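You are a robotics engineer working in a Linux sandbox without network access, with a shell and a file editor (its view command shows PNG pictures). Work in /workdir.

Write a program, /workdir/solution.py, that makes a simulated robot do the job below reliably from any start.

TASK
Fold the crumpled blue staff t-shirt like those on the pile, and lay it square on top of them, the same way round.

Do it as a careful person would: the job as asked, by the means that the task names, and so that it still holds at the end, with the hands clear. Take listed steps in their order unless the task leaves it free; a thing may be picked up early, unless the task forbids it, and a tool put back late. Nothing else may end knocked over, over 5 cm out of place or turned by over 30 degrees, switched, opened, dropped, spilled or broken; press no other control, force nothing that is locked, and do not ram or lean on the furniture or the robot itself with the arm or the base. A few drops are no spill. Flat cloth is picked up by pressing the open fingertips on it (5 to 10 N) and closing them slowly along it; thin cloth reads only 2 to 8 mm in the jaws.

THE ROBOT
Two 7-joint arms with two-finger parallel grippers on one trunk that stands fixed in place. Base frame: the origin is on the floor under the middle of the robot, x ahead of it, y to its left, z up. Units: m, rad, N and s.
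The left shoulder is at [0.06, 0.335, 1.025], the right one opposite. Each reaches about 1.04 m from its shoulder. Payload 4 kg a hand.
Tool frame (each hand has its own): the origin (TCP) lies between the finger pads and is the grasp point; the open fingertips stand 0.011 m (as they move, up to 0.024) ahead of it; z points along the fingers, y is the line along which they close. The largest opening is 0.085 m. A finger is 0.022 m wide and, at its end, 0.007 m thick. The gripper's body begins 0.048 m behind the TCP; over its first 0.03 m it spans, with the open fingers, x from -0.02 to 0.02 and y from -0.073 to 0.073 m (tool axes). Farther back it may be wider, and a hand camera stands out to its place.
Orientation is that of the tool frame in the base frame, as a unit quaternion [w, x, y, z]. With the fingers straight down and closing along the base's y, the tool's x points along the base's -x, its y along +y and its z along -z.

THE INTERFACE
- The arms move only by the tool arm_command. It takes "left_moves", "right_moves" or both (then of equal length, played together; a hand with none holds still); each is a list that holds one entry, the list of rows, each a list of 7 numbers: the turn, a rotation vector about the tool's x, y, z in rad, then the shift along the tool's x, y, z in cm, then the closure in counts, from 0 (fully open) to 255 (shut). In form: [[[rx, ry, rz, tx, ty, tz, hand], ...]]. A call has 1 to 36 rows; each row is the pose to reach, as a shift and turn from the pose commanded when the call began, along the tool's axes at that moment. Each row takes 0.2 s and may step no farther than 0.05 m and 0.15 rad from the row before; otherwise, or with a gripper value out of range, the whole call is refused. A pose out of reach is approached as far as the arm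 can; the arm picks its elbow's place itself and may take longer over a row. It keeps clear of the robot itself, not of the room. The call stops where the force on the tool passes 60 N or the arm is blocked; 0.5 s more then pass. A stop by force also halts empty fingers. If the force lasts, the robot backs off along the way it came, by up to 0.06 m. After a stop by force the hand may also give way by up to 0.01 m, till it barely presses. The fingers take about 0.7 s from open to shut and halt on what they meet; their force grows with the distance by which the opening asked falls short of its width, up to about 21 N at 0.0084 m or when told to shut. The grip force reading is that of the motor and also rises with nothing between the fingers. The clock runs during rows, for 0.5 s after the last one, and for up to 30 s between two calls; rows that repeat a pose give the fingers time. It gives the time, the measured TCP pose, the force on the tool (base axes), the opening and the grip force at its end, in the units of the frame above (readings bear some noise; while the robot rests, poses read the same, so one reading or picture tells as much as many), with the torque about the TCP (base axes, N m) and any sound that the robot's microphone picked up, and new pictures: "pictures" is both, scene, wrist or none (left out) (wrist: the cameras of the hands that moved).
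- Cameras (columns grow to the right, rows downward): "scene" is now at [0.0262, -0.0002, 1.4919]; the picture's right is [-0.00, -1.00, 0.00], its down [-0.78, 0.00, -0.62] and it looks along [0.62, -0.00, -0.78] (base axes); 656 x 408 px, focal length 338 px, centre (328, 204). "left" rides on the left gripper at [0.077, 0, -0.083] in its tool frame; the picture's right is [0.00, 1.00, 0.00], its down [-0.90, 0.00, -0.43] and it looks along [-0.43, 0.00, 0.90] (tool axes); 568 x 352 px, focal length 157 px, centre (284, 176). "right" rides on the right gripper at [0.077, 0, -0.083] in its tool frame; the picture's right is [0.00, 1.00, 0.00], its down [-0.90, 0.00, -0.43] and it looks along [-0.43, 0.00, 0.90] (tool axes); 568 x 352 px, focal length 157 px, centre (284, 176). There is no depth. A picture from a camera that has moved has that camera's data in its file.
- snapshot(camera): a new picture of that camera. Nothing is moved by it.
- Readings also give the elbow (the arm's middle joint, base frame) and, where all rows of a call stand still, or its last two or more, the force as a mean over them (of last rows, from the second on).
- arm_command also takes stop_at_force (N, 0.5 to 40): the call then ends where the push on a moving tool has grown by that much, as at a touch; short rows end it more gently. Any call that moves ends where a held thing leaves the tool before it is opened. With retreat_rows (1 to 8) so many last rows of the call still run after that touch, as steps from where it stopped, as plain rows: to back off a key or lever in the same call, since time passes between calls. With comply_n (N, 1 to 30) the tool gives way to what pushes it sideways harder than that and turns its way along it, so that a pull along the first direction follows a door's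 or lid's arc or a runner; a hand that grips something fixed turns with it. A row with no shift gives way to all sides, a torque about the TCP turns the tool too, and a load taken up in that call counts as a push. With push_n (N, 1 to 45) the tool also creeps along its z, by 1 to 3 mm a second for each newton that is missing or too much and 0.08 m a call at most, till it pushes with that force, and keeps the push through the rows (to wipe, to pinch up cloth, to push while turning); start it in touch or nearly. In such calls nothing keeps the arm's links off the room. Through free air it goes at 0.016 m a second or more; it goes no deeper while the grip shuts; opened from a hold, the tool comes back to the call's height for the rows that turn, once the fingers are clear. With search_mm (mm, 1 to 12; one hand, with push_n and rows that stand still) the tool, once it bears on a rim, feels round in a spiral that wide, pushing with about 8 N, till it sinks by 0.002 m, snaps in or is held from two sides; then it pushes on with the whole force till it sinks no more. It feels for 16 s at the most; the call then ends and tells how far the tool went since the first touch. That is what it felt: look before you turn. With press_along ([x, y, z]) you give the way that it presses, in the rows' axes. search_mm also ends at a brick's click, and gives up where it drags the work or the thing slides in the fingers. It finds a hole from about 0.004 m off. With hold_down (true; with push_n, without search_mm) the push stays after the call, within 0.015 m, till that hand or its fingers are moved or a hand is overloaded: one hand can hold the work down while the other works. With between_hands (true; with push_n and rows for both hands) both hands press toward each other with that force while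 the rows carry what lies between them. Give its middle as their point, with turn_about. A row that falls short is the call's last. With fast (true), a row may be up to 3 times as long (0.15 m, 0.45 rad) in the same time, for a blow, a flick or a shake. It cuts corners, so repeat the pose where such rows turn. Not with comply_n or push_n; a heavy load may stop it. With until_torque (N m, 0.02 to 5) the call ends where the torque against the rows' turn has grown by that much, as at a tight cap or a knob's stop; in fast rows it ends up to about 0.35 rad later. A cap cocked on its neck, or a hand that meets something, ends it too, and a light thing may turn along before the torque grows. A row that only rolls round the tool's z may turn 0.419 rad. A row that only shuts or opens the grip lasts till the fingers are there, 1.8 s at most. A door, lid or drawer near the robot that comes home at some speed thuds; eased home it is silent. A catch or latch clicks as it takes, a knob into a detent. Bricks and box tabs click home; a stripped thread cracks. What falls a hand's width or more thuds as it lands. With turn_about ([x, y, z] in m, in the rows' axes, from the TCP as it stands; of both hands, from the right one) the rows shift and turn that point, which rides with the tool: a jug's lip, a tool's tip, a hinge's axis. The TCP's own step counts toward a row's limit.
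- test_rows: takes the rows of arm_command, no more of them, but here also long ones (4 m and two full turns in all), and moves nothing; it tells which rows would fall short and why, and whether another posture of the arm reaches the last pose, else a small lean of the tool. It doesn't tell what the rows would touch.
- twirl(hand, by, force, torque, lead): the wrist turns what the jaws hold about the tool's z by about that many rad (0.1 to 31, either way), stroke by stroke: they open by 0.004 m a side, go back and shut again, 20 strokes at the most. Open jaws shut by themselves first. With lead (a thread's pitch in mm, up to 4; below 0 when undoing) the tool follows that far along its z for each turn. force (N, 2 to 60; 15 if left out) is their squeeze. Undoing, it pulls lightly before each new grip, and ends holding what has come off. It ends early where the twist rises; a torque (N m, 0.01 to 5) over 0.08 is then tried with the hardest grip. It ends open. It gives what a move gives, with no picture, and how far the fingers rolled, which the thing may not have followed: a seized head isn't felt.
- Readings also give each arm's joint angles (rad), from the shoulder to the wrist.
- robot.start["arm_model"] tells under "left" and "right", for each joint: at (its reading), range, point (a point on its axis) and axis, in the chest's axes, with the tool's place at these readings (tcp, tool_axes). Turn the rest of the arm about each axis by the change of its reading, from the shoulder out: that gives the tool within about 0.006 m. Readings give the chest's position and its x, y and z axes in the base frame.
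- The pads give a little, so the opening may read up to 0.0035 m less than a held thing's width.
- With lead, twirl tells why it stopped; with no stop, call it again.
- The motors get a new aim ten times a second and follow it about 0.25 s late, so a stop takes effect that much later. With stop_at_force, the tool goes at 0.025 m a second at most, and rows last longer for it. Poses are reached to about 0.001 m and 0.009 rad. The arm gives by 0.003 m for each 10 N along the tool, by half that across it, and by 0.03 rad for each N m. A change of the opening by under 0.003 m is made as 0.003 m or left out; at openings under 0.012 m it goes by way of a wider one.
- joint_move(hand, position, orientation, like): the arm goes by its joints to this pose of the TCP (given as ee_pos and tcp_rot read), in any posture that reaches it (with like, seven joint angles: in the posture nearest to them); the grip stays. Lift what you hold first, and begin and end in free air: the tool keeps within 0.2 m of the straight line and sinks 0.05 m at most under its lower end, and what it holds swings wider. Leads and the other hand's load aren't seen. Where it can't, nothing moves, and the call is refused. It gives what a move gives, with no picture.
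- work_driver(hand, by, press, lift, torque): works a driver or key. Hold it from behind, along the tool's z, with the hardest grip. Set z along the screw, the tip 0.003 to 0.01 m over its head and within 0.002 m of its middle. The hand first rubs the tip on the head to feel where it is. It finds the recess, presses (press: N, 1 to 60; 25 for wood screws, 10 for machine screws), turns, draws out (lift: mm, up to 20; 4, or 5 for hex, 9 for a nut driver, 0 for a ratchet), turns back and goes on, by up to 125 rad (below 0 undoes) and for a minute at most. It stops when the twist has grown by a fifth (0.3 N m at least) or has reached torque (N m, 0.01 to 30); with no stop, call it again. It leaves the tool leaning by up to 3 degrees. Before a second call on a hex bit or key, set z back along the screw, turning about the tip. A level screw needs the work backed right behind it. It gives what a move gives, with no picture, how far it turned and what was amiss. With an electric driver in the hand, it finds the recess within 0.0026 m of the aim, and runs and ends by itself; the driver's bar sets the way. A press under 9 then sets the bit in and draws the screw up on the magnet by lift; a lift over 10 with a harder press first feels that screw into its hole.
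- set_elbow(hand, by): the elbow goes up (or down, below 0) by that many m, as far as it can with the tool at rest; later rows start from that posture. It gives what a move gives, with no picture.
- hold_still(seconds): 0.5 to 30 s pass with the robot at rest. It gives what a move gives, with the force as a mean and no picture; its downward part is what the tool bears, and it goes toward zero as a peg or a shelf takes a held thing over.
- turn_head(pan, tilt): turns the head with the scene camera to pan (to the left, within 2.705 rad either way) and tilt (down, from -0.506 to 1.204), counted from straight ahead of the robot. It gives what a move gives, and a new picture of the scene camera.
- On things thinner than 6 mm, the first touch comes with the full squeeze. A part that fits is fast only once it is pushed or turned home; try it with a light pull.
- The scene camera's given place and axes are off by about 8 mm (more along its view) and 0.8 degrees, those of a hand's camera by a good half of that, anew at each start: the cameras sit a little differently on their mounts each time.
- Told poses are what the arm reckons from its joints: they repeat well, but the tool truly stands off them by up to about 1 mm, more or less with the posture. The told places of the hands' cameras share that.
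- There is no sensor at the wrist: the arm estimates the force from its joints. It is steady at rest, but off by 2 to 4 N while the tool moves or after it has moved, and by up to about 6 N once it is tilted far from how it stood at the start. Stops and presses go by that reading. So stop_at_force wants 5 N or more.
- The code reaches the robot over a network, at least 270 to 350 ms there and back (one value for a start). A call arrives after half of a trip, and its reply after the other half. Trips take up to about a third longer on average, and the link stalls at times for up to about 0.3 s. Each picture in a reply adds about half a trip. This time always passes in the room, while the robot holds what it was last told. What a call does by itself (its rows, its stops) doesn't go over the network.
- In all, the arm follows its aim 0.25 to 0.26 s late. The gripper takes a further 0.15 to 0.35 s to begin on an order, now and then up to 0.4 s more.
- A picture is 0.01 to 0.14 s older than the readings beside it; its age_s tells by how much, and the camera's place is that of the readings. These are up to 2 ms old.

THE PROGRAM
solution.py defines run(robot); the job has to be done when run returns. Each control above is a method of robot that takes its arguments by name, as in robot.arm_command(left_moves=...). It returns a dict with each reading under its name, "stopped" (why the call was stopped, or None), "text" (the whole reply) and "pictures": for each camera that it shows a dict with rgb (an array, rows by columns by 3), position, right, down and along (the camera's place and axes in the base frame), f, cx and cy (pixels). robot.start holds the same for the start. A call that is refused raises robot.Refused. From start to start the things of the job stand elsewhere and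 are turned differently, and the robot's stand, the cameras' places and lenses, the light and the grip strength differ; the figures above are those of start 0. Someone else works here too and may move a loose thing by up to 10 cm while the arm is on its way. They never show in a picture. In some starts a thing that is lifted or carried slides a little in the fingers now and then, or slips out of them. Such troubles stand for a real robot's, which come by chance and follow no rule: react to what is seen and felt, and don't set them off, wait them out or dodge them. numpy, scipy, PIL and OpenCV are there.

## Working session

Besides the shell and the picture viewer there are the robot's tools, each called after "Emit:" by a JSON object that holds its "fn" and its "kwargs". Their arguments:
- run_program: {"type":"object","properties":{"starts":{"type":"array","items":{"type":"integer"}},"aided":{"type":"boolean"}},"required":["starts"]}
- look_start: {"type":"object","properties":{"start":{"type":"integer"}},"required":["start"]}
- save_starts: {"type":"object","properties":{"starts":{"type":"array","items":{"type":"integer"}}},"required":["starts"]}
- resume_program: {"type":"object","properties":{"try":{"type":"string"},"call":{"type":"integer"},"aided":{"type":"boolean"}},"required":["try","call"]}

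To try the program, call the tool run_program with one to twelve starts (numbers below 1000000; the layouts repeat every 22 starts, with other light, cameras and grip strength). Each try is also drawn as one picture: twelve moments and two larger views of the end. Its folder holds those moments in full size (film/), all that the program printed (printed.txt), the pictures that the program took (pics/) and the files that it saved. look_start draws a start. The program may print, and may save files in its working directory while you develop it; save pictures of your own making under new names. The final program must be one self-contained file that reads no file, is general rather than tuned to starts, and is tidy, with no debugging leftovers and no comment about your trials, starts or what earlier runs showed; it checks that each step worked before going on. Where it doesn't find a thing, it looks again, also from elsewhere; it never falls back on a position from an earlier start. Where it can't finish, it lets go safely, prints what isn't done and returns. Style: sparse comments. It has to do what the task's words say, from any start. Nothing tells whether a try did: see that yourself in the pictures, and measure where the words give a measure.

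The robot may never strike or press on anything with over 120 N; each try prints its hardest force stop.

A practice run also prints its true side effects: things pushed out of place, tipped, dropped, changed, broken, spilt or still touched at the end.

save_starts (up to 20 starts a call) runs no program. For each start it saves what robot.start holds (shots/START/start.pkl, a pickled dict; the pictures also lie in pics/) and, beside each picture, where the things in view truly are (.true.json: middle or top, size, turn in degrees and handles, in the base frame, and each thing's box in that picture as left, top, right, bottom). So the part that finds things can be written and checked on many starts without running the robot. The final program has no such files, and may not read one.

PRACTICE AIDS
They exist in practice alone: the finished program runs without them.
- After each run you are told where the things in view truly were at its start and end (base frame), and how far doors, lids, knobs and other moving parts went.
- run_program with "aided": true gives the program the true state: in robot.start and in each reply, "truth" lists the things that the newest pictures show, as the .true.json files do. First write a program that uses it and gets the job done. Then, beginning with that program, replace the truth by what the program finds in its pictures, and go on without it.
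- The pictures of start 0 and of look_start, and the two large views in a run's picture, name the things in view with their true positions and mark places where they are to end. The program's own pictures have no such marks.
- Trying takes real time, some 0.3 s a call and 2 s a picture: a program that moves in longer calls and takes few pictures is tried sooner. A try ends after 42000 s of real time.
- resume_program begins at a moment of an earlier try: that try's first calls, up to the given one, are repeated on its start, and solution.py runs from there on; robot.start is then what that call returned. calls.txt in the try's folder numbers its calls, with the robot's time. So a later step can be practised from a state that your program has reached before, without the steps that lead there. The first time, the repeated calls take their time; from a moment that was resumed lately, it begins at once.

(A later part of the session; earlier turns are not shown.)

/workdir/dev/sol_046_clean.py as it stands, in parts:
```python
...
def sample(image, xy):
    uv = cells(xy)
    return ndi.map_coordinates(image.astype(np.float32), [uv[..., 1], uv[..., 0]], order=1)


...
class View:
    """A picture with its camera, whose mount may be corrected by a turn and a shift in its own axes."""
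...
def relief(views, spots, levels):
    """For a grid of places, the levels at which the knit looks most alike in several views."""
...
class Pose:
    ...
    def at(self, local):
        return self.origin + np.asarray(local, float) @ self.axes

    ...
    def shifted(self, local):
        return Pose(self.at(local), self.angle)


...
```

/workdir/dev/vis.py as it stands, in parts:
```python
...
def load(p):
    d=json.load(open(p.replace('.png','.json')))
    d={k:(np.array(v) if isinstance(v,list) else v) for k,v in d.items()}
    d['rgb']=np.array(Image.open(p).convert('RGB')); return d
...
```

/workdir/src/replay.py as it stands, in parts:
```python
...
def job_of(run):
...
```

```bash
cd /workdir; sed -n 292,390p src/p4_job.py; cat src/p3_rig.py
```

```text
# ---------------------------------------------------------------- the job

FIRST_RUN = 0.555
CROSS_FOLD = 0.335
CROSS_REACH = (0.218, 0.195)
RIGHT_FOLD, LEFT_FOLD = 0.131, 0.144
FROM_FOLD, FROM_HEM, FROM_COLLAR = 0.032, 0.047, 0.082
GATHER = 0.026
OVERSHOOT = 0.038
BOTH_REACH, PILE_ANGLE = -0.19, -0.05
ATTEMPTS = 6


class Job(Handler):

    def __init__(self, robot):
        super().__init__(robot)
        self.home, self.under, self.tried, self.swept = None, None, [], False

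    def insist(self, step):
        """Runs a step, and again after a new look if something was moved meanwhile."""
        for _ in range(4):
            try:
                return step()
            except Moved:
                self.look()
        raise Mishap("things keep moving")

    def try_grab(self, spots, yaws, z, pinch):
        """Whether a grab worked; spots where it did not are not tried again."""
        try:
            self.grab(spots, yaws, z, pinch)
        except Mishap:
            self.tried += [(spot,) for h, spot in spots.items() if not self.holds(h)]
            return False
        return True

    def spread(self):
        """Lifts and lays the shirt till it lies flat, print up, across the table; gives its pose."""
        self.tried = []
        for lifts in range(14):
            try:
                pose = self.insist(lambda: self.spread_once(may_stay=lifts > 0))
            except Slip:
                pose = self.recover()
            if pose:
                return pose
        raise Mishap("the shirt would not lie flat")

    def spread_once(self, may_stay):
        self.check_pile()
        mask = self.shirt()
        pose = fit_shirt(mask)
        flat = may_stay and self.lying_flat(pose, mask)
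        if flat and self.cross_spots(flat):
            return None if self.sweep_flap(flat, mask) else flat
        side = self.side_spots(pose, mask) if area(mask) > 0.2 else None
        spots, yaws = side or self.corner_spots(mask)
        if not self.try_grab(spots, yaws, self.table, FIRM if side else LIGHT) or len(spots) == 1:
            return self.recover()
        y, z, half = np.mean(self.free_span()), self.table, self.line()[1]
        run, height, slant = FIRST_RUN, 0.68, 0
        if side:
            left, right = pose.local([spots[h] for h in HANDS])
            y += 0.03 * np.sign(right[0] - left[0])
            run, height = 0.217 + abs(left[1] + right[1]) / 2, 0.41 + abs(left[1] + right[1]) / 2
            slant = (abs(right[1]) - abs(left[1])) / abs(right[0] - left[0])
        goal = Pose((self.near_edge + run, y), PI / 2 + slant)
        self.lift(goal, run + 0.09, z + height)
        self.stretch(0.05 if side else max(0.385 - half, 0.02))
        ends = {h: goal.at([SIDE[h] * self.line()[1], 0]) for h in HANDS}
        beyond = max(0, *(p[0] - farthest(h, p[1], z + 0.04) for h, p in ends.items()))
        goal, run = goal.shifted([0, beyond]), run - beyond
        self.tried, self.swept = [tuple(ends.values())], False
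        self.lay(goal, [(run + 0.07, z + 0.38), (0.25, z + 0.17), (0.03, z + 0.06), (0, z + (0.025 if side else 0.04))])

    def sweep_flap(self, pose, mask):
        """Brushes the far edge open if it lies turned over, as it would be caught in the cross fold."""
        far = -np.sign(pose.angle)
        width = 0.001 * sample(mask, pose.at([(CROSS_FOLD - LENGTH, far * d) for d in np.arange(0, 0.26, 0.001)])).sum()
        if self.swept or width > HALF_BODY - 0.022:
            return False
        self.swept, z = True, self.table + 0.012
        downs = dict(zip(HANDS, (-0.32, -0.57)[::int(-far)]))
        start, end = far * (2 * width - HALF_BODY - 0.03), far * (HALF_BODY + 0.015)
        self.move({h: [dict(xy=pose.at([d, start]), z=z + 0.06, yaw=SIDE[h] * PI, grip=0, lean=(0.6, 0)),
                       dict(z=z, pace=0.02), dict(xy=pose.at([d, end]), pace=0.015)] for h, d in downs.items()})
        self.look({h: [dict(by=(0.01, 0, 0.03)), dict(by=(-0.05, 0, 0.07))] for h in HANDS})
        return True

    def lying_flat(self, pose, mask):
        """The pose as collar and print have it, if the shirt's body lies flat, print up and across the table."""
        edge, model = Edge(mask), rim(SHIRT)
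        x, y = model[0].T
        collar, hem = part(model, (x > -0.1) & (abs(y) < 0.17)), part(model, (x < 0.005 - LENGTH) & (abs(y) < 0.18))
        pose = Pose(edge.snap(collar, pose).origin, pose.angle)
        body = filled(pose.at(box((LENGTH - 0.13, 0.37)) - [0.03 + LENGTH / 2, 0]))
        letters = self.white & filled(pose.at(box((0.13, 0.22)) - [PRINT_DROP, 0]))


# ---------------------------------------------------------------- arms

HANDS = ("left", "right")
SIDE = {"left": 1, "right": -1}
SHOULDER = {h: np.array([0.06, 0.335 * s, 1.025]) for h, s in SIDE.items()}
UPPER_ARM, FOREARM, HAND_LENGTH = 0.421, 0.314, 0.31
TIP = 0.016
REACH = 1.03
SHUT = 255
PARK = {"left": (0.48, 0.62), "right": (0.42, -0.68)}
PARKED_JOINTS = np.array([-1.0, 0.5, -0.5, 1.2, 0.25, 1.5, 3.65])


def frame(yaw, lean):
    """Fingers down and rolled by yaw, then leaning by a vector (rad) that tells where they point."""
    return rotvec([lean[1], -lean[0], 0]) @ rotvec([0, 0, yaw]) @ np.diag([-1.0, 1.0, -1.0])


def strain(hand, p, leans):
    """By how much the arm's span and its wrist's bend fall short of p, for each lean."""
    a = np.linalg.norm(leans, axis=1)
    along = np.c_[leans * np.sinc(a / PI)[:, None], -np.cos(a)]
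    wrist = p - SHOULDER[hand] - (HAND_LENGTH + TIP) * along
    span, flat = np.linalg.norm(wrist, axis=1), np.linalg.norm(wrist[:, :2], axis=1)
    elbow = np.arccos(np.clip((span ** 2 + FOREARM ** 2 - UPPER_ARM ** 2) / (2 * span * FOREARM), -1, 1))
    rise = np.arctan2(wrist[:, 2], flat) - elbow
    forearm = np.c_[wrist[:, :2] * (np.cos(rise) / flat)[:, None], np.sin(rise)]
    bend = np.arccos(np.clip((forearm * along).sum(1), -1, 1))
    return np.maximum(span - 0.715, 0) + 0.1 * np.maximum(bend - 1.75, 0)


def reaching_lean(hand, p, lean):
    """The given lean, plus the least lean away from the shoulder with which the arm reaches p."""
    leans = lean + np.outer(np.arange(0, 2.4, 0.004), unit((p - SHOULDER[hand])[:2]))
    return leans[np.argmin(strain(hand, p, leans))]


def farthest(hand, y, z):
    """The largest x that a hand reaches at this y and z."""
    return SHOULDER[hand][0] + np.sqrt(REACH ** 2 - ((SHOULDER[hand][1:] - (y, z)) ** 2).sum())


def level_lean(hand, p, yaw, ahead=0):
    """A lean that reaches p with both fingertips level and the camera clear of the table, or None."""
    leans = np.outer(sorted(np.arange(-0.85, 0.45, 0.02), key=lambda a: abs(a - ahead * np.cos(yaw))), heading(yaw))
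    fits = strain(hand, p, leans) == 0
    return leans[np.argmax(fits)] if fits.any() else None


class Rig:
    """Moves the points between the fingertips through states [x, y, z, yaw, closure, lean x, lean y]."""

    def __init__(self, robot):
        self.robot, self.read = robot, dict(robot.start)
        self.aim, self.at = {}, {}
        for h in HANDS:
            p, R = self.aim[h] = self.measured(h)
            lean = np.arccos(np.clip(-R[2, 2], -1, 1)) * unit(R[:2, 2])
            yaw = -bearing((frame(0, lean).T @ R)[:2, 0])
            yaw = SIDE[h] * ((SIDE[h] * yaw + 0.6) % (2 * PI) - 0.6)
            self.at[h] = np.array([*p, yaw, self.closure(h), *lean])

    def measured(self, h):
        R = Rot.from_quat(np.roll(self.read[h + "_tcp_rot"], -1)).as_matrix()
        return self.read[h + "_ee_pos"] + TIP * R[:, 2], R

    def gap(self, h):
        return self.read[h + "_finger_gap"]

    def closure(self, h):
        return SHUT if self.gap(h) < 0.015 else max(SHUT * (1 - self.gap(h) / 0.085), 0)

    def picture(self, camera):
        return self.read["pictures"].get(camera) or self.robot.snapshot(camera=camera)["pictures"][camera]

    @staticmethod
    def turn_of(h, state):
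        return frame(state[3], reaching_lean(h, state[:3], state[5:]))

    def plan(self, ways):
        """States, one a row, through the legs of both hands in step."""
        at, paths, u = dict(self.at), {h: [] for h in ways}, np.linspace(0, 1, 41)
        for k in range(max(map(len, ways.values()))):
            legs = {h: way[k] if k < len(way) else {} for h, way in ways.items()}
            pace, cost, to = min(leg.get("pace", 0.046) for leg in legs.values()), np.full(40, 1e-6), {}
            for h, leg in legs.items():
                s = to[h] = at[h].copy()
                s[:2], s[2], s[3] = leg.get("xy", s[:2]), leg.get("z", s[2]), leg.get("yaw", s[3])
                s[4], s[5:] = leg.get("grip", s[4]), leg.get("lean", s[5:])
                s[:3] += leg.get("by", 0)
                turns = Rot.from_matrix([self.turn_of(h, state) for state in at[h] + np.outer(u, s - at[h])])
                cost = np.maximum(cost, (turns[:-1].inv() * turns[1:]).magnitude() / 0.125)
                cost = np.maximum(cost, np.linalg.norm((s - at[h])[:3]) / 40 / pace)
            total = np.r_[0, np.cumsum(cost)]
            n = max(int(np.ceil(total[-1] - 1e-3)), *(leg.get("rows", 1) for leg in legs.values()))
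            for h in ways:
                paths[h] += [at[h] + f * (to[h] - at[h]) for f in np.interp(np.arange(1, n + 1) / n, total / total[-1], u)]
            at = to
        return {h: np.array(path) for h, path in paths.items()}

    def rows(self, paths):
        """The paths as rows from the commanded poses, with steps that are too long split."""
        table = []
        for h, path in paths.items():
            p0, R0 = self.aim[h]
            rows = [np.r_[np.zeros(6), self.at[h][4]]]
            for s in path:
                R = self.turn_of(h, s)
                turn, shift = turn_between(R0, R), R0.T @ (s[:3] - p0 - TIP * (R[:, 2] - R0[:, 2]))
                turn = min((turn, turn - 2 * PI * unit(turn)), key=lambda t: np.linalg.norm(t - rows[-1][:3]))
                rows.append(np.r_[turn, 100 * shift, s[4]])
            table.append(rows)
        table, steps = np.swapaxes(table, 0, 1), []
        for a, b in zip(table, table[1:]):
            turn = (Rot.from_rotvec(a[:, :3]).inv() * Rot.from_rotvec(b[:, :3])).magnitude().max()
            n = int(max(turn / 0.145, np.linalg.norm((b - a)[:, 3:6], axis=1).max() / 4.9)) + 1
            steps += [a + (b - a) * (i + 1) / n for i in range(n)]
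        return {h + "_moves": [[[*map(float, r[i, :6]), int(round(r[i, 6]))] for r in steps]] for i, h in enumerate(paths)}

    def move(self, ways, pictures="none", **options):
        """Runs each hand's legs (dicts of xy, z, by, yaw, grip, lean, rows, pace); gives why it stopped, or None."""
        paths = self.plan(ways)
        for _ in range(8):
            left = len(next(iter(paths.values())))
            size = -(-left // -(-left // 30))
            parts = {h: path[:size] for h, path in paths.items()}
            rows = {key: [moves[0][:36]] for key, moves in self.rows(parts).items()}
            reply = self.robot.arm_command(**rows, pictures=pictures if size == left else "none", **options)
            self.read = {**self.read, "pictures": {}, **reply}
            misses = np.max([np.linalg.norm(parts[h][:, :3] - self.measured(h)[0], axis=1) for h in parts], axis=0)
            pushed = "push_n" in options
            done = size if pushed or (misses[-1] < 0.025 and not reply["stopped"]) else size - np.argmin(misses[::-1])
            for h in parts:
                self.follow(h, parts[h][done - 1], reply["stopped"], pushed)
            if reply["stopped"] or done == left:
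                return reply["stopped"]
            paths = {h: path[done:] for h, path in paths.items()}
        return "the arms fall short"

    def follow(self, h, state, stopped, pushed):
        """Keeps the pose that the next rows count from in step with the arm."""
        p, R = self.measured(h)
        off = np.linalg.norm(p - state[:3])
        state = self.at[h] = np.r_[p if stopped or pushed or off > 0.025 else state[:3], state[3:]]
        meant = self.turn_of(h, state)
        astray = stopped or np.linalg.norm(turn_between(meant, R)) > (0.025 if pushed else 0.012)
        self.aim[h] = p if off > 0.002 else state[:3].copy(), R if astray else meant

    def parking(self, h):
        """The leg that takes a hand out of the head's sight."""
        return dict(xy=PARK[h], z=1.05, yaw=SIDE[h] * max(SIDE[h] * self.at[h][3], PI / 2), lean=(0, 0))

    def drifted(self, h):
        """Whether a parked arm has left its usual posture, as the elbow does little by little over many rows."""
        return abs(self.read[h + "_joint angles"] - PARKED_JOINTS)[:6].max() > 0.4

    def unwind(self, h):
        """Parks an arm by its joints in the usual posture, if it can get there; else a later look tries again."""
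        state = self.plan({h: [self.parking(h)]})[h][-1]
        R, like = self.turn_of(h, state), PARKED_JOINTS - np.r_[np.zeros(6), SIDE[h] * state[3]]
        try:
            reply = self.robot.joint_move(hand=h, position=(state[:3] - TIP * R[:, 2]).tolist(),
                                          orientation=np.roll(Rot.from_matrix(R).as_quat(), 1).tolist(), like=like.tolist())
        except self.robot.Refused:
            return
        self.read = {**self.read, "pictures": {}, **reply}
        self.follow(h, state, reply["stopped"], False)
```

```bash
cd /workdir; cat src/p1_view.py; cd src; for f in mkstate.py t_fin.py t_rel.py replay.py looksof.py sheet.py build.sh; do echo "#### $f"; cat $f; done; ls /workdir /workdir/src
```

```text
# ---------------------------------------------------------------- pictures

CELL = 0.0025
ORIGIN = np.array([0.2, -1.0])
MAP = ORIGIN + CELL * np.moveaxis(np.mgrid[:480, :760], 0, -1)
WORKPLACE = (abs(MAP[..., 0] - 0.78) < 0.42) & (abs(MAP[..., 1] + 0.08) < 0.75)


def cells(xy):
    """Places on the table as (column, row) of the top views."""
    return ((np.asarray(xy, float) - ORIGIN) / CELL)[..., ::-1]


def places(uv):
    return ORIGIN + CELL * np.asarray(uv, float)[..., ::-1]


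def sample(image, xy):
    uv = cells(xy)
    return ndi.map_coordinates(image.astype(np.float32), [uv[..., 1], uv[..., 0]], order=1)


def disk(radius):
    n = 2 * int(round(radius / CELL)) + 1
    return cv2.getStructuringElement(cv2.MORPH_ELLIPSE, (n, n))


def grown(mask, radius):
    return (cv2.dilate if radius > 0 else cv2.erode)(mask.astype(np.uint8), disk(abs(radius))) > 0


def filled(polygon):
    mask = np.zeros(MAP.shape[:2], np.uint8)
    cv2.fillPoly(mask, [np.round(16 * cells(polygon)).astype(np.int32)], 1, shift=4)
    return mask > 0


def largest(mask):
    labels = ndi.label(mask)[0]
    return labels == 1 + np.argmax(np.bincount(labels.ravel(), minlength=2)[1:])


def area(mask):
    return mask.sum() * CELL ** 2


def nearest_in(mask, xy):
    return MAP[mask][np.argmin(np.linalg.norm(MAP[mask] - xy, axis=1))]


def outline(mask):
    contours, _ = cv2.findContours(mask.astype(np.uint8), cv2.RETR_EXTERNAL, cv2.CHAIN_APPROX_NONE)
    return ndi.gaussian_filter1d(places(max(contours, key=len)[:, 0]), 1.0, axis=0, mode="wrap")


class View:
    """A picture with its camera, whose mount may be corrected by a turn and a shift in its own axes."""

    def __init__(self, name, picture, mount=np.zeros(6)):
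        self.name, self.picture = name, picture
        axes = np.array([picture[k] for k in ("right", "down", "along")], float).T
        self.position = picture["position"] + axes @ mount[3:]
        self.axes = axes @ rotvec(mount[:3])
        self.centre = np.array([picture["cx"], picture["cy"]]) - 0.5

    def pixels(self, points):
        d = (points - self.position) @ self.axes
        return self.centre + self.picture["f"] * d[..., :2] / np.maximum(d[..., 2:], 1e-3)

    def rays(self, pixels):
        return np.c_[(pixels - self.centre) / self.picture["f"], np.ones(len(pixels))] @ self.axes.T

    def top(self, z):
        """The picture as seen from above, true for things at height z."""
        uv = self.pixels(np.dstack([MAP, np.full(MAP.shape[:2], z)])).astype(np.float32)
        return cv2.remap(self.picture["rgb"].astype(np.float32), uv[..., 0], uv[..., 1], cv2.INTER_LINEAR)


def blueness(top):
    smooth = cv2.GaussianBlur(top, (0, 0), 0.8)
    return (smooth[..., 2] - smooth[..., 0]) / (smooth[..., 2] + smooth[..., 0] + 20)


def bluest(blue):
    """The parts of a top view that are surely cloth."""
    return grown(grown(blue > max(np.percentile(blue[WORKPLACE], 97) - 0.08, 0.08), -0.015), 0.015) & WORKPLACE


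def segment(top, bridge=0.0):
    """Masks of the blue cloth, of the print within it and of the bare table; bridge closes gaps in the cloth's edge."""
    blue, light = blueness(top), top.mean(2)
    sure = bluest(blue)
    ring = grown(sure, 0.05) & ~grown(sure, 0.015) & (light > 30)
    if not ring.any():
        return ring, ring, ring
    ring &= light >= np.median(light[ring])
    grey = np.median(blue[ring])
    share = (blue - grey) / (np.median(blue[sure]) - grey)
    cloth = grown(grown(share > 0.42, -0.003), 0.003)
    whole = ndi.binary_fill_holes(grown(grown(cloth, bridge), -bridge))
    white = grown(whole, -0.006) & (share < 0.6) & (light > 1.4 * np.median(light[sure]))
    return whole, white, (abs(share) < 0.25) & (light > 0.55 * np.median(light[ring])) & ~whole


def common_height(a, b):
    """The height at which the cloth in two views coincides best."""
    def overlap(z):
        tops = a.top(z), b.top(z)
        one, other = (bluest(blueness(t)) for t in tops)
        return (one & other).sum() / (((one | other) & (tops[0][..., 2] > 0) & (tops[1][..., 2] > 0)).sum() + 1)
    return max(np.arange(0.6, 0.93, 0.015), key=overlap)


def tracks(views, z):
    """Spots on the cloth that several views show: rows of spot, view, pixel column and pixel row."""
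    tops = [v.top(z) for v in views]
    greys = [np.log(t[..., 0] + 30) for t in tops]
    half, slack, found, spots = 11, 16, [], []
    for top, grey in zip(tops, greys):
        near = (grown(segment(top)[0], 0.005) & grown(top[..., 2] > 0, -0.04)).astype(np.uint8)
        corners = cv2.goodFeaturesToTrack(cv2.GaussianBlur(grey, (0, 0), 1.2), 30, 0.03, 9, mask=near, blockSize=7)
        for u, v in [] if corners is None else corners[:, 0].astype(int):
            if min(u, v, grey.shape[1] - 1 - u, grey.shape[0] - 1 - v) < half + slack:
                continue
            patch, seen, r = grey[v - half:v + half + 1, u - half:u + half + 1], [], half + slack
            for k, other in enumerate(greys):
                score = cv2.matchTemplate(other[v - r:v + r + 1, u - r:u + r + 1], patch, cv2.TM_CCOEFF_NORMED)
                j, i = np.unravel_index(np.argmax(score), score.shape)
                if score[j, i] > 0.8 and 0 < min(i, j) and max(i, j) < 2 * slack:
                    a, b, c = np.c_[score[j, i - 1:i + 2], score[j - 1:j + 2, i]]
                    peak = np.array([u + i, v + j]) - slack + 0.5 * (a - c) / (a - 2 * b + c - 1e-9)
                    seen.append([len(spots), k, *views[k].pixels(np.r_[places(peak), z])])
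            if len(seen) >= 3:
                found += seen
                spots.append((u, v))
    return np.array(found).reshape(-1, 4)


def adjust(views, z):
    """The tracked spots in space, and the mount corrections that make the views agree."""
    found, names = tracks(views, z), sorted({v.name for v in views})
    if len(found) < 30:
        return None
    spot, which = found[:, :2].astype(int).T
    spread = np.array([[0.008] * 3 + [0.008] * 3 if n == "scene" else [0.0045] * 3 + [0.004] * 3 for n in names])
    weight = np.ones(len(found))

    def misses(x):
        mounts = dict(zip(names, x.reshape(-1, 6) * spread))
        start, way = np.zeros((2, len(found), 3))
        for k, v in enumerate(views):
            v = View(v.name, v.picture, mounts[v.name])
            start[which == k], way[which == k] = v.position, v.rays(found[which == k, 2:])
        across = np.eye(3) - way[:, :, None] * way[:, None] / (way ** 2).sum(1)[:, None, None]
        A, b = np.zeros((spot.max() + 1, 3, 3)), np.zeros((spot.max() + 1, 3, 1))
        np.add.at(A, spot, weight[:, None, None] * across)
        np.add.at(b, spot, weight[:, None, None] * across @ start[..., None])
        points = np.linalg.solve(A, b)[..., 0]
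        return (across @ (points[spot] - start)[..., None])[..., 0] / 0.002, points, mounts

    x = np.zeros(spread.size)
    for scale in (4, 2, 1, 0.6, 0.4, 0.4):
        x = least_squares(lambda x: np.r_[(misses(x)[0] * np.sqrt(weight)[:, None]).ravel(), x], x).x
        weight = 1 / (1 + (misses(x)[0] ** 2).sum(1) / scale ** 2)
    return misses(x)[1:]


def relief(views, spots, levels):
    """For a grid of places, the levels at which the knit looks most alike in several views."""
    def blur(image, width):
        return cv2.GaussianBlur(image, (0, 0), width)
    greys, scores = [np.log(v.picture["rgb"].astype(np.float32).sum(2) + 30) for v in views], []
    for z in levels:
        knits = []
        for v, grey in zip(views, greys):
            uv = v.pixels(np.dstack([spots, np.full(spots.shape[:2], z)])).astype(np.float32)
            top = cv2.remap(grey, uv[..., 0], uv[..., 1], cv2.INTER_CUBIC)
            knit = np.tanh((blur(top, 0.6) - blur(top, 2)) / 0.03)
            knits.append((knit, np.sqrt(blur(knit ** 2, 3.5) + 1e-9)))
        scores.append(sum(blur(a * b, 3.5) / (p * q) for (a, p), (b, q) in itertools.combinations(knits, 2)))
    return ndi.median_filter(levels[np.argmax(scores, axis=0)], 7)
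#### mkstate.py
"""rebuilds a state pkl for clean runs from their survey pictures"""
from replay import *
for run in sorted(glob.glob(f'/workdir/runs/{sys.argv[1]}*')):
    if glob.glob(run+'/state_*.pkl'): continue
    P=run+'/pics/'
    L=sorted(glob.glob(P+'*_left.png'))[1:3]
    v=[View(h,load(f.replace('left',h))) for f in L for h in HANDS]
    n=int(os.path.basename(L[1])[:3])
    sc=[f for f in sorted(glob.glob(P+'*_scene.png')) if int(os.path.basename(f)[:3])>n][0]
    v.append(View('scene',load(sc)))
    j=Job.__new__(Job); spots,j.mounts=adjust(v,common_height(v[-1],v[1]))
    j.table,j.pile_top,j.print_z=0.741,0.78,0.774
    j.see(v[-1].picture); j.find_edges(View('left',v[0].picture,j.mounts['left'])); j.find_pile()
    keep={k:(('pose',x.origin,x.angle) if isinstance(x,Pose) else x) for k,x in j.__dict__.items() if k in ('mounts','table','print_z','pile_top','near_edge','left_edge','pile')}
    pickle.dump(keep,open(run+'/state_0.0.pkl','wb')); print(run,j.near_edge,j.left_edge,j.pile.origin)
#### t_fin.py
"""final overhead view + relief of each run"""
from t_rel import *
a,b,c=[],[],[]
for pat in sys.argv[1:]:
  for run in sorted(glob.glob(f'/workdir/runs/{pat}*')):
    j=job_of(run); fs=sorted(glob.glob(run+'/pics/*_right.png'))[-5:]
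    views=[View('right',load(f),j.mounts['right']) for f in fs]; z=j.pile_top+0.025
    def pic(v):
        marks,cloth=j.marks(v,z); mark=min(marks,key=lambda m:np.linalg.norm(m.origin-v.position[:2])).shifted([0,0.004])
        g=mark.at(np.stack(np.meshgrid(np.arange(0.27,-0.17,-0.002),np.arange(0.19,-0.19,-0.002),indexing='ij'),-1))
        top=v.top(z); return g,cloth,cv2.resize(np.dstack([sample(top[...,k],g) for k in range(3)]).clip(0,255).astype(np.uint8),None,fx=F,fy=F)
    g,cloth,im=pic(views[0]); H=relief(views[:4],g,j.pile_top+np.arange(-0.004,0.066,0.002))-j.pile_top
    a.append(pic(views[4])[2]); cv2.putText(a[-1],os.path.basename(run),(2,12),0,0.45,(255,0,0),1)
    k=cv2.applyColorMap((H/0.06*255).clip(0,255).astype(np.uint8),cv2.COLORMAP_TURBO)[...,::-1]*(0.35+0.65*(sample(cloth,g)>0.5))[...,None]
    b.append(cv2.resize(k.astype(np.uint8),None,fx=F,fy=F))
    txt=' '.join(f'{1000*q:.0f}' for q in np.percentile(H[50:180,40:150],[5,25,50,75,90,98])); cv2.putText(b[-1],txt,(2,int(215*F)),0,0.5,(255,255,255),1)
n=int(os.environ.get('N',3))
while len(a)%n: a.append(a[0]*0); b.append(b[0]*0)
Image.fromarray(np.vstack([np.hstack(x[i:i+n]) for i in range(0,len(a),n) for x in (a,b)])).save('/workdir/pics/t.png')
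#### t_rel.py
"""t_rel.py runs: overhead look and relief at each stage"""
from t_over import *
import time
F=float(os.environ.get("F",1.7))
def groups(pat):
    for run in sorted(glob.glob(f'/workdir/runs/{pat}*')):
        L=looks([os.path.basename(run)]); gs=[]
        j=job_of(run)
        fs=[f for f in sorted(glob.glob(run+'/pics/*_left.png')+glob.glob(run+'/pics/*_right.png')) if int(os.path.basename(f)[:3])>5 and load(f)['along'][2]<-0.93]
        for f in fs:
            n=int(os.path.basename(f)[:3])
            if gs and n-gs[-1][-1][0]==1: gs[-1].append((n,f))
            else: gs.append([(n,f)])
        for g in gs:
            if len(g)<4: continue
            g=g[-4:]; h=g[0][1][:-4].split('_')[-1]
            views=[View(h,load(f),j.mounts[h]) for n,f in g]
            m=[l for l in L if int(l[0].split()[1][:3])==g[0][0]]
            if m: yield m[0][0],views,m[0][2],m[0][3],m[0][4],j
if __name__=='__main__':
  rows=[]
  for pat in sys.argv[1:]:
    a,b=[],[]
    for name,views,z,mark,cloth,j in groups(pat):
        g=mark.at(np.stack(np.meshgrid(np.arange(0.27,-0.17,-0.002),np.arange(0.2,-0.2,-0.002),indexing='ij'),-1))
        base=j.table if z<0.77 else j.pile_top
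        t0=time.time(); H=relief(views,g,base+np.arange(-0.004,0.066,0.002))-base
        top=views[0].top(z); im=np.dstack([sample(top[...,c],g) for c in range(3)]).clip(0,255).astype(np.uint8)
        a.append(cv2.resize(im,None,fx=F,fy=F)); cv2.putText(a[-1],name.replace('start','s'),(2,12),0,0.45,(255,0,0),1)
        c=cv2.applyColorMap((H/0.06*255).clip(0,255).astype(np.uint8),cv2.COLORMAP_TURBO)[...,::-1]*(0.35+0.65*(sample(cloth,g)>0.5))[...,None]
        b.append(cv2.resize(c.astype(np.uint8),None,fx=F,fy=F))
        zone=H[40:180,45:155]; txt=' '.join(f'{1000*q:.0f}' for q in np.percentile(zone,[5,25,50,75,95,99]))
        cv2.putText(b[-1],txt,(2,int(215*F)),0,0.5,(255,255,255),1); print(name,txt,round(time.time()-t0,1))
    if a: rows+=[np.hstack(a),np.hstack(b)]
  w=max(r.shape[1] for r in rows)
  Image.fromarray(np.vstack([np.pad(r,((0,0),(0,w-r.shape[1]),(0,0))) for r in rows])).save('/workdir/pics/t.png')
#### replay.py
"""replay.py run:pic,pic ... : what the spreading step decides on saved pictures"""
import sys,glob,os,pickle; sys.path.insert(0,'/workdir/dev')
from vis import load, Image
src=''.join(open(f'/workdir/src/{f}.py').read() for f in ('p0_head','p1_view','p2_shapes','p3_rig','p4_job'))
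exec(src)
np.set_printoptions(suppress=True,precision=3,linewidth=200)
def job_of(run):
    j=Job.__new__(Job)
    fs=sorted(glob.glob(run+'/**/state_*.pkl',recursive=True),key=lambda f:float(f.split('state_')[-1][:-4]))
    if fs:
        for k,v in pickle.load(open(fs[0],'rb')).items():
            setattr(j,k,Pose(*v[1:]) if isinstance(v,tuple) and len(v)==3 and isinstance(v[0],str) else v)
    else:
        s=int(run.split('start')[-1]); j.mounts=pickle.load(open('/workdir/src/cal.pkl','rb'))[s][1]
        j.table,j.print_z,j.pile_top,j.near_edge,j.left_edge=0.74,0.775,0.779,0.48,0.508; j.pile=Pose((0.71,-0.504),0.02)
    j.tried=[]; return j
if __name__=='__main__':
    ims=[]
    for a in sys.argv[1:]:
        r,ps=a.split(':'); run=glob.glob(f'/workdir/runs/{r}*')[0]; j=job_of(run)
        for p in ps.split(','):
            j.see(load(f'{run}/pics/{int(p):03d}_scene.png')); m=j.shirt(); pose=fit_shirt(m); e=Edge(m); model=rim(SHIRT); ok=e.matches(model,pose,0.016)
            side=j.side_spots(pose,m) if area(m)>0.2 else None
            try: hold=side or j.corner_spots(m)
            except Mishap: hold=({},{})
            flat=j.lying_flat(pose,m)
            if flat and j.cross_spots(flat): hold=j.cross_spots(flat); pose=flat; ok=e.matches(model,pose,0.016)
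            txt=f"{r} {p} fit={ok.mean():.2f} A={area(m):.2f} w={1e4*area(j.white&m):.0f} {'FLAT' if flat else ''} {'side' if side else 'corner'}"
            print(txt,pose.origin,round(np.degrees(pose.angle)),hold[0])
            im=j.top.clip(0,255).astype(np.uint8); C=lambda q:tuple(np.round(cells(q)).astype(int).tolist())
            for q,k in zip(pose.at(model[0]),ok): cv2.circle(im,C(q),0,(0,255,0) if k else (255,0,0),-1)
            for h,q in hold[0].items(): cv2.circle(im,C(q),4,(255,255,0) if h=='left' else (255,0,255),2)
            im=np.ascontiguousarray(im[65:400,230:660][::-1,::-1]); cv2.putText(im,txt[9:],(3,16),0,0.58,(255,255,0),1); ims.append(im)
    ims=[cv2.resize(i,None,fx=0.72,fy=0.72,interpolation=cv2.INTER_AREA) for i in ims]
    while len(ims)%6: ims.append(ims[0]*0)
    Image.fromarray(np.vstack([np.hstack(ims[i:i+6]) for i in range(0,len(ims),6)])).save('/workdir/pics/t.png')
#### looksof.py
"""numbers of the clear scene pictures that are followed by a hover picture"""
import sys,glob,os
run=glob.glob(f'/workdir/runs/{sys.argv[1]}*')[0]
n=[int(os.path.basename(f).split('_')[0]) for f in glob.glob(run+'/pics/*_scene.png')]
print(','.join(str(k) for k in sorted(n) if k+1 in n and k+2 not in n and int(sys.argv[2])<=k<=int(sys.argv[3])))
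#### sheet.py
"""sheet.py run cols pic pic ... : crops of pictures"""
import sys,glob
from PIL import Image,ImageDraw
run=glob.glob(f'/workdir/runs/{sys.argv[1]}*')[0]; c=int(sys.argv[2]); ims=[]
for n in sys.argv[3:]:
    f=glob.glob(f'{run}/pics/{int(n):03d}_*.png')[0]; im=Image.open(f).convert('RGB')
    im=im.crop((100,0,520,290)) if 'scene' in f else im.crop((124,0,444,221)).resize((420,290),Image.LANCZOS)
    ImageDraw.Draw(im).text((3,3),n,fill=(255,255,0)); ims.append(im)
W=Image.new('RGB',(420*c,290*-(-len(ims)//c)))
for i,im in enumerate(ims): W.paste(im,(420*(i%c),290*(i//c)))
W.save('/workdir/pics/t.png')
#### build.sh
#!/bin/bash
# build.sh [dev [extra.py]]
cd /workdir/src
cat p0_head.py p1_view.py p2_shapes.py p3_rig.py p4_job.py > /workdir/solution.py
[ "$1" = dev ] && cat dev_tail.py $2 >> /workdir/solution.py
python3 -m py_compile /workdir/solution.py
/workdir:
__pycache__
dev
pics
runs
shots
solution.py
src
start0

/workdir/src:
build.sh
cal.pkl
data.pkl
dev_tail.py
extra.py
hdr.py
looksof.py
mkstate.py
p0_head.py
p1_view.py
p2_shapes.py
p3_rig.py
p4_job.py
replay.py
sheet.py
t_an.py
t_cal.py
t_crease.py
t_data.py
t_drop.py
t_fin.py
t_heap.py
t_ink.py
t_insp.py
t_meas.py
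t_mk.py
t_mock.py
t_mock2.py
t_over.py
t_pile.py
t_rel.py
t_seg.py
t_shapes.py
t_slab.py
t_states.py
t_stereo.py
t_wrist.py
```

```bash
cd /workdir; for r in runs/046*; do echo $r; cat $r/printed.txt; tail -1 $r/calls.txt | cut -c1-100; ls -l --time-style=full-iso $r/calls.txt | cut -d' ' -f6-7; done; ls runs | tr '\n' ' '; nproc; cat src/t_over.py src/t_crease.py
```

```text
runs/046_start116
Done: the shirt lies folded on the pile.
119 408.0 s arm_command
1970-01-01 00:00:00.000000000
runs/046_start40
Attempt 1 failed: the shirt has wrinkles, 0.028 m high
Attempt 2 failed: the shirt has wrinkles, 0.038 m high
Done: the shirt lies folded on the pile.
400 1374.3 s arm_command
1970-01-01 00:00:00.000000000
runs/046_start41
Done: the shirt lies folded on the pile.
138 478.1 s arm_command
1970-01-01 00:00:00.000000000
runs/046_start74
Done: the shirt lies folded on the pile.
119 398.9 s arm_command
1970-01-01 00:00:00.000000000
runs/046_start79
Attempt 1 failed: the shirt would not lie flat
Attempt 2 failed: the shirt would not lie flat
Done: the shirt lies folded on the pile.
414 1633.3 s arm_command
1970-01-01 00:00:00.000000000
runs/046_start80
Attempt 1 failed: the shirt has wrinkles, 0.038 m high
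Attempt 2 failed: the shirt has wrinkles, 0.038 m high
Attempt 3 failed: the cloth could not be pinched
Attempt 4 failed: the shirt would not lie flat
Attempt 5 failed: the shirt would not lie flat
Done: the shirt lies folded on the pile.
770 2746.2 s arm_command
1970-01-01 00:00:00.000000000
003_start0 004_start0 005_start0 005_start1 005_start2 006_start0 006_start1 007_start0 008_start0 009_start0 010_start0 011_start0 012_start0 013_start0 014_start0 015_start0 016_start0 017_start0 017_start3 018_start0 018_start1 018_start11 018_start13 018_start2 018_start3 018_start4 018_start5 018_start6 018_start7 018_start8 018_start9 019_start1 019_start6 020_start0 020_start3 021_start0 021_start5 022_start0 023_start0 023_start5 024_start13 024_start2 024_start6 024_start8 025_start2 025_start8 026_start8 027_start8 028_start8 029_start10 029_start4 030_start0 031_start6 032_start6 033_start6 034_start6 035_start6 036_start1 036_start3 036_start7 036_start9 037_start22 037_start24 037_start27 037_start28 037_start30 037_start35 038_start11 038_start12 038_start14 038_start15 038_start16 038_start17 039_start11 040_start11 041_start11 042_start44 042_start48 042_start50 042_start52 042_start54 042_start61 044_start50 044_start54 044_start72 045_start50 045_start54 045_start72 045_start94 046_start116 046_start40 046_start41 046_start74 046_start79 046_start80 2
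"""overhead looks in the print's frame"""
import sys; sys.path.insert(0,'/workdir/src')
from replay import *
def looks(pats):
    out=[]
    for pat in pats:
      for run in sorted(glob.glob(f'/workdir/runs/{pat}*')):
        try: j=job_of(run)
        except Exception: j=None
        if not glob.glob(run+'/state_*.pkl'):
            j=job_of('/workdir/runs/025_start8'); j.mounts={h:np.zeros(6) for h in ('left','right','scene')}
        last=None
        for f in sorted(glob.glob(run+'/pics/*_left.png')+glob.glob(run+'/pics/*_right.png')):
            n=os.path.basename(f)[:-4]; h=n[4:]; p=load(f)
            if int(n[:3])<6 or p['along'][2]>-0.93: continue
            z=p["position"][2]
            z=0.75 if z<1.16 else 0.794 if z<1.194 else 0.804
            v=View(h,p,j.mounts[h]); marks,cloth=j.marks(v,z)
            marks=[m for m in marks if np.linalg.norm(m.origin-p['position'][:2])<0.13]
            if not marks: continue
            out.append((os.path.basename(run)+' '+n,v,z,marks[0].shifted([0,0.004]),cloth))
    return out
if __name__=='__main__':
    ims=[]
    for name,v,z,mark,cloth in looks(sys.argv[2:]):
        g=np.stack(np.meshgrid(np.arange(0.27,-0.17,-0.002),np.arange(0.2,-0.2,-0.002),indexing='ij'),-1)
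        top=v.top(z); im=np.dstack([sample(top[...,c],mark.at(g)) for c in range(3)]).clip(0,255).astype(np.uint8)
        im=np.ascontiguousarray(im); cv2.putText(im,name.replace('start','s')+f' {z}',(2,12),0,0.36,(255,255,0),1); ims.append(im)
    c=int(sys.argv[1])
    while len(ims)%c: ims.append(ims[0]*0)
    Image.fromarray(np.vstack([np.hstack(ims[i:i+c]) for i in range(0,len(ims),c)])).save('/workdir/pics/t.png')
from t_over import *
def ridges(top, s=2.0):
    shade=np.log(top[...,2]+10)
    a,b,c=(ndi.gaussian_filter(shade,s,order=o) for o in ((2,0),(0,2),(1,1)))
    return (abs(a+b)/2+np.hypot((a-b)/2,c))*s*s
def scene_before(name):
    r,n=name.split(); run='/workdir/runs/'+r
    f=[f for f in sorted(glob.glob(run+'/pics/*_scene.png')) if int(os.path.basename(f)[:3])<int(n[:3])][-1]
    j=job_of(run); return View('scene',load(f),j.mounts['scene'])
if __name__=='__main__':
  ims=[]; seen=set()
  for name,v,z,mark,cloth in looks(sys.argv[2:]):
    if not glob.glob('/workdir/runs/'+name.split()[0]+'/state*'): continue
    g=np.stack(np.meshgrid(np.arange(0.27,-0.17,-0.002),np.arange(0.2,-0.2,-0.002),indexing='ij'),-1)
    sv=scene_before(name); key=sv.picture['rgb'].sum()
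    if key in seen: continue
    seen.add(key)
    top=sv.top(z); r=ridges(top); cloth,white,_=segment(top)
    zone=filled(mark.at(box((0.30,0.24))+[0.045,0]))&~grown(white,0.017)&grown(cloth,-0.017)&~filled(mark.at(box((0.09,0.2))))
    zone&=np.linalg.norm(mark.local(MAP)-[0.215,0],axis=2)>0.1
    im=sample(r,mark.at(g))*255/0.05; zz=sample(zone,mark.at(g))>0.5
    im=np.dstack([im,im,im*zz+60*zz]).clip(0,255).astype(np.uint8)
    if os.environ.get('RAW'): im=np.dstack([sample(top[...,c],mark.at(g)) for c in range(3)]).clip(0,255).astype(np.uint8)
    im=np.ascontiguousarray(im); cv2.putText(im,name.replace('start','s'),(2,12),0,0.36,(255,0,0),1)
    txt=f"{1e4*area(zone&(r>0.016)):.0f} {1e4*area(zone&(r>0.022)):.0f} {1e4*area(zone&(r>0.03)):.0f} m={1000*np.median(r[zone]):.1f}"
    cv2.putText(im,txt,(2,215),0,0.45,(0,255,0),1); ims.append(im); print(name,round(v.position[2],3),txt)
  c=int(sys.argv[1])
  while len(ims)%c: ims.append(ims[0]*0)
  Image.fromarray(np.vstack([np.hstack(ims[i:i+c]) for i in range(0,len(ims),c)])).save('/workdir/pics/t.png')
```

```bash
cd /workdir/src; time F=1.5 python3 t_rel.py 046_start41 046_start74 2>&1 | tail -12
```

```text
046_start41 076_left 10 12 14 14 16 20 0.3
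046_start41 090_left 8 14 22 28 36 38 0.3
046_start41 114_right 12 20 28 36 40 42 0.3
046_start74 054_left 10 12 12 14 16 18 0.3
046_start74 068_left 10 14 20 26 36 44 0.4
046_start74 096_right 10 18 22 28 32 36 0.3
real	0m5.235s
user	0m5.242s
sys	0m0.200s
```

View /workdir/pics/t.png

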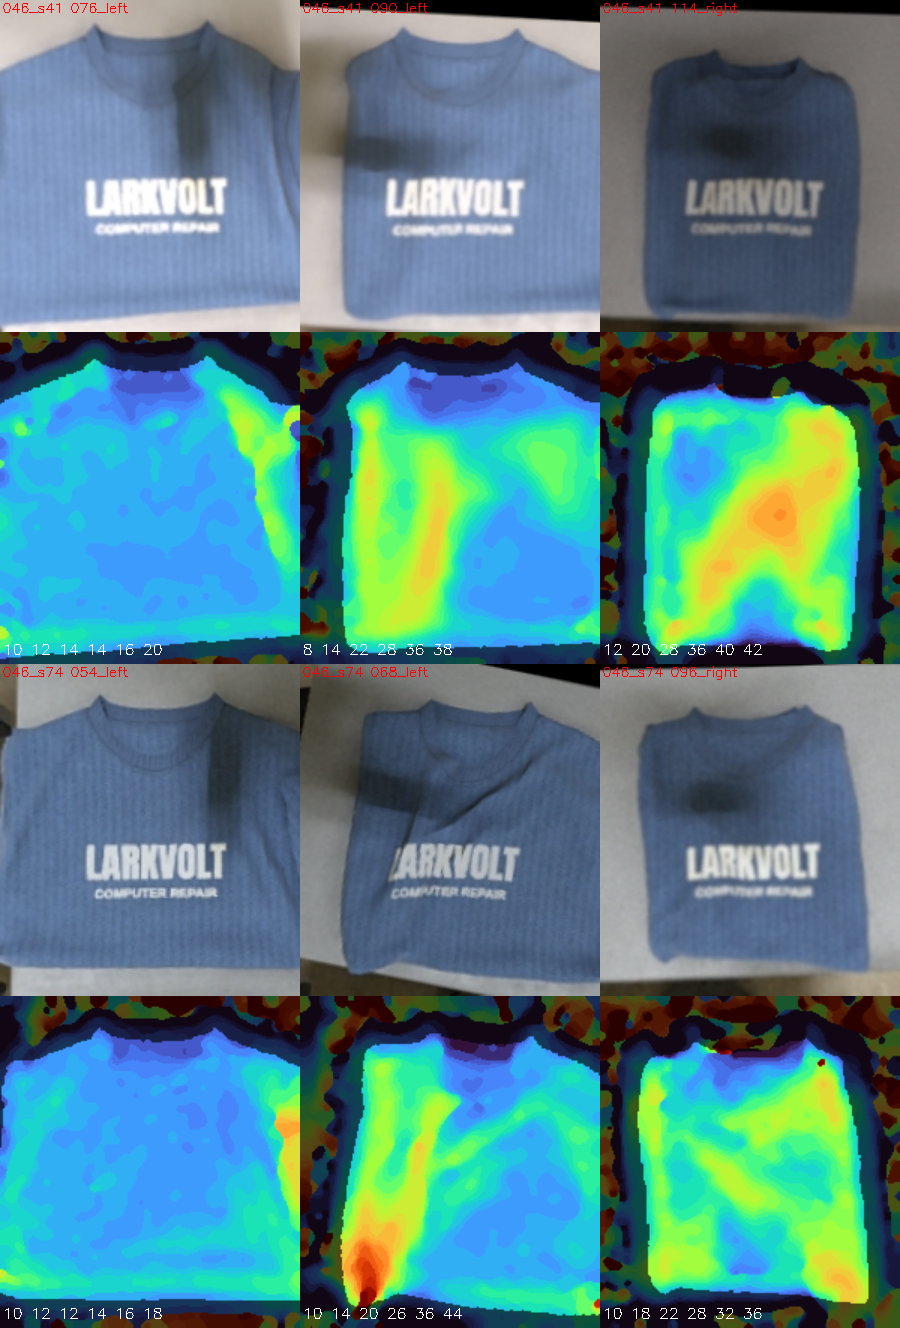

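```bash
cd /workdir/src; cat > t_col.py <<'EOF'
"""collar region of all relief groups on the pile"""
from t_rel import *
ims=[];prof=[]
for pat in sys.argv[1:]:
  for run in sorted(glob.glob(f'/workdir/runs/{pat}*')):
    if not glob.glob(run+'/state_*.pkl'): continue
    j=job_of(run); gs=[]
    for f in sorted(glob.glob(run+'/pics/*_right.png')):
        n=int(os.path.basename(f)[:3]); p=load(f)
        if n<6 or p['along'][2]>-0.93 or p['position'][2]<1.194: continue
        if gs and n-gs[-1][-1][0]==1 and len(gs[-1])<4: gs[-1].append((n,f))
        else: gs.append([(n,f)])
    for g in gs:
        if len(g)<4: continue
        views=[View('right',load(f),j.mounts['right']) for n,f in g]; z=j.pile_top+0.025
        marks,cloth=j.marks(views[0],z)
        if not marks: continue
        mark=min(marks,key=lambda m:np.linalg.norm(m.origin-views[0].position[:2])).shifted([0,0.004])
        xs=np.arange(0.27,0.08,-0.002); ys=np.arange(0.17,-0.17,-0.002)
        G=mark.at(np.stack(np.meshgrid(xs,ys,indexing='ij'),-1))
        H=relief(views,G,j.pile_top+np.arange(-0.02,0.066,0.002))-j.pile_top
        top=views[0].top(z); im=np.dstack([sample(top[...,c],G) for c in range(3)]); im=(im*110/np.median(im[60:,50:120,2])).clip(0,255).astype(np.uint8)
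        c=cv2.applyColorMap(((H+0.02)/0.06*255).clip(0,255).astype(np.uint8),cv2.COLORMAP_TURBO)[...,::-1]*(0.35+0.65*(sample(cloth,G)>0.5))[...,None]
        im=cv2.resize(np.vstack([im,c.astype(np.uint8)]),None,fx=1.3,fy=1.3); name=os.path.basename(run).replace('start','s')+f' {g[0][0]}'
        cv2.putText(im,name,(2,12),0,0.45,(255,0,0),1); ims.append(im)
        prof.append((name,xs,ys,H,sample(cloth,G)))
        p=np.median(H[:,abs(ys)<0.04],1)[::-1]; print(name.ljust(14),' '.join(f'{1000*q:3.0f}' for q in p[15:80:3]))
pickle.dump(prof,open('col.pkl','wb'))
n=8
while len(ims)%n: ims.append(ims[0]*0)
Image.fromarray(np.vstack([np.hstack(ims[i:i+n]) for i in range(0,len(ims),n)])).save('/workdir/pics/t.png')
print(' '*14,' '.join(f'{1000*q:3.0f}' for q in xs[::-1][15:80:3]))
EOF
python3 t_col.py 042 045 046
```

```text
042_s44 142     22  20  20  19  18  17  16  14  14  14  12  10  10   8   4   2  -4 -14 -18 -18 -20 -20
042_s52 79      22  20  18  16  14  10   8   8   6   4   2   2   0  -4 -10 -19 -20 -20 -20 -20 -20 -20
042_s61 82      30  28  28  26  24  22  22  18  16  15  14  12  12  10   6   2  -4 -10 -13 -20 -20 -20
046_s116 96     27  25  24  24  20  18  14  12  10   8   6   3   0   0  -2  -4  -6 -14 -18 -20 -18 -18
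046_s116 130    19  19  19  17  16  14  12  10   8   6   4   2   0   0   0  -4  -6 -10 -18 -18 -18 -20
046_s40 211     21  20  16  14  12  11  10   9   8   6   4   2   2  -1  -6 -12 -18 -20 -20 -20 -20 -20
046_s40 243     26  22  19  18  15  14  11   8   6   4   4   4   2  -2  -4 -12 -18 -19 -20 -20 -20 -20
046_s41 114     22  20  20  20  18  18  22  22  22  20  16  12   4  -4 -14 -16 -20 -20 -20 -20  19  60
046_s74 96      29  26  24  24  21  18  16  12  11  10  10   8   6   0  -4 -14 -20 -20 -20 -20 -20 -20
046_s79 417      6   6   6   6   6   8   8   8   7   6   4   2  -2  -6  -6  22  62  62  10 -20 -20 -20
046_s79 427      8   8   8   8   8  10  10  10  10   8   6   4   0  -2  -4 -18 -20 -20 -20 -20 -20 -20
046_s80 130     33  32  30  30  28  22  18  13   9   8   6   5   2   2   0   0 -10 -10 -14 -14 -18 -20
046_s80 163     23  24  22  20  19  17  15  12   8   6   4   4   4   4   0  -2 -12 -12 -14 -18 -20 -20
046_s80 263     26  24  22  20  20  18  10   8   6   6   4   4   2   2   2   2  -4 -12 -18 -18 -18 -18
046_s80 295     22  20  18  18  16  13  10   8   6   6   4   4   4   2   2  -2  -8 -16 -18 -16 -18 -20
046_s80 750     18  18  18  18  17  18  18  16  16  15  14  13  12  10   8   4   0 -17 -20 -20 -20 -20
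046_s80 781     18  18  18  16  16  16  16  16  14  14  12  12  12  10   8   4   4 -16 -16 -20 -20 -20
               112 118 124 130 136 142 148 154 160 166 172 178 184 190 196 202 208 214 220 226 232 238
```

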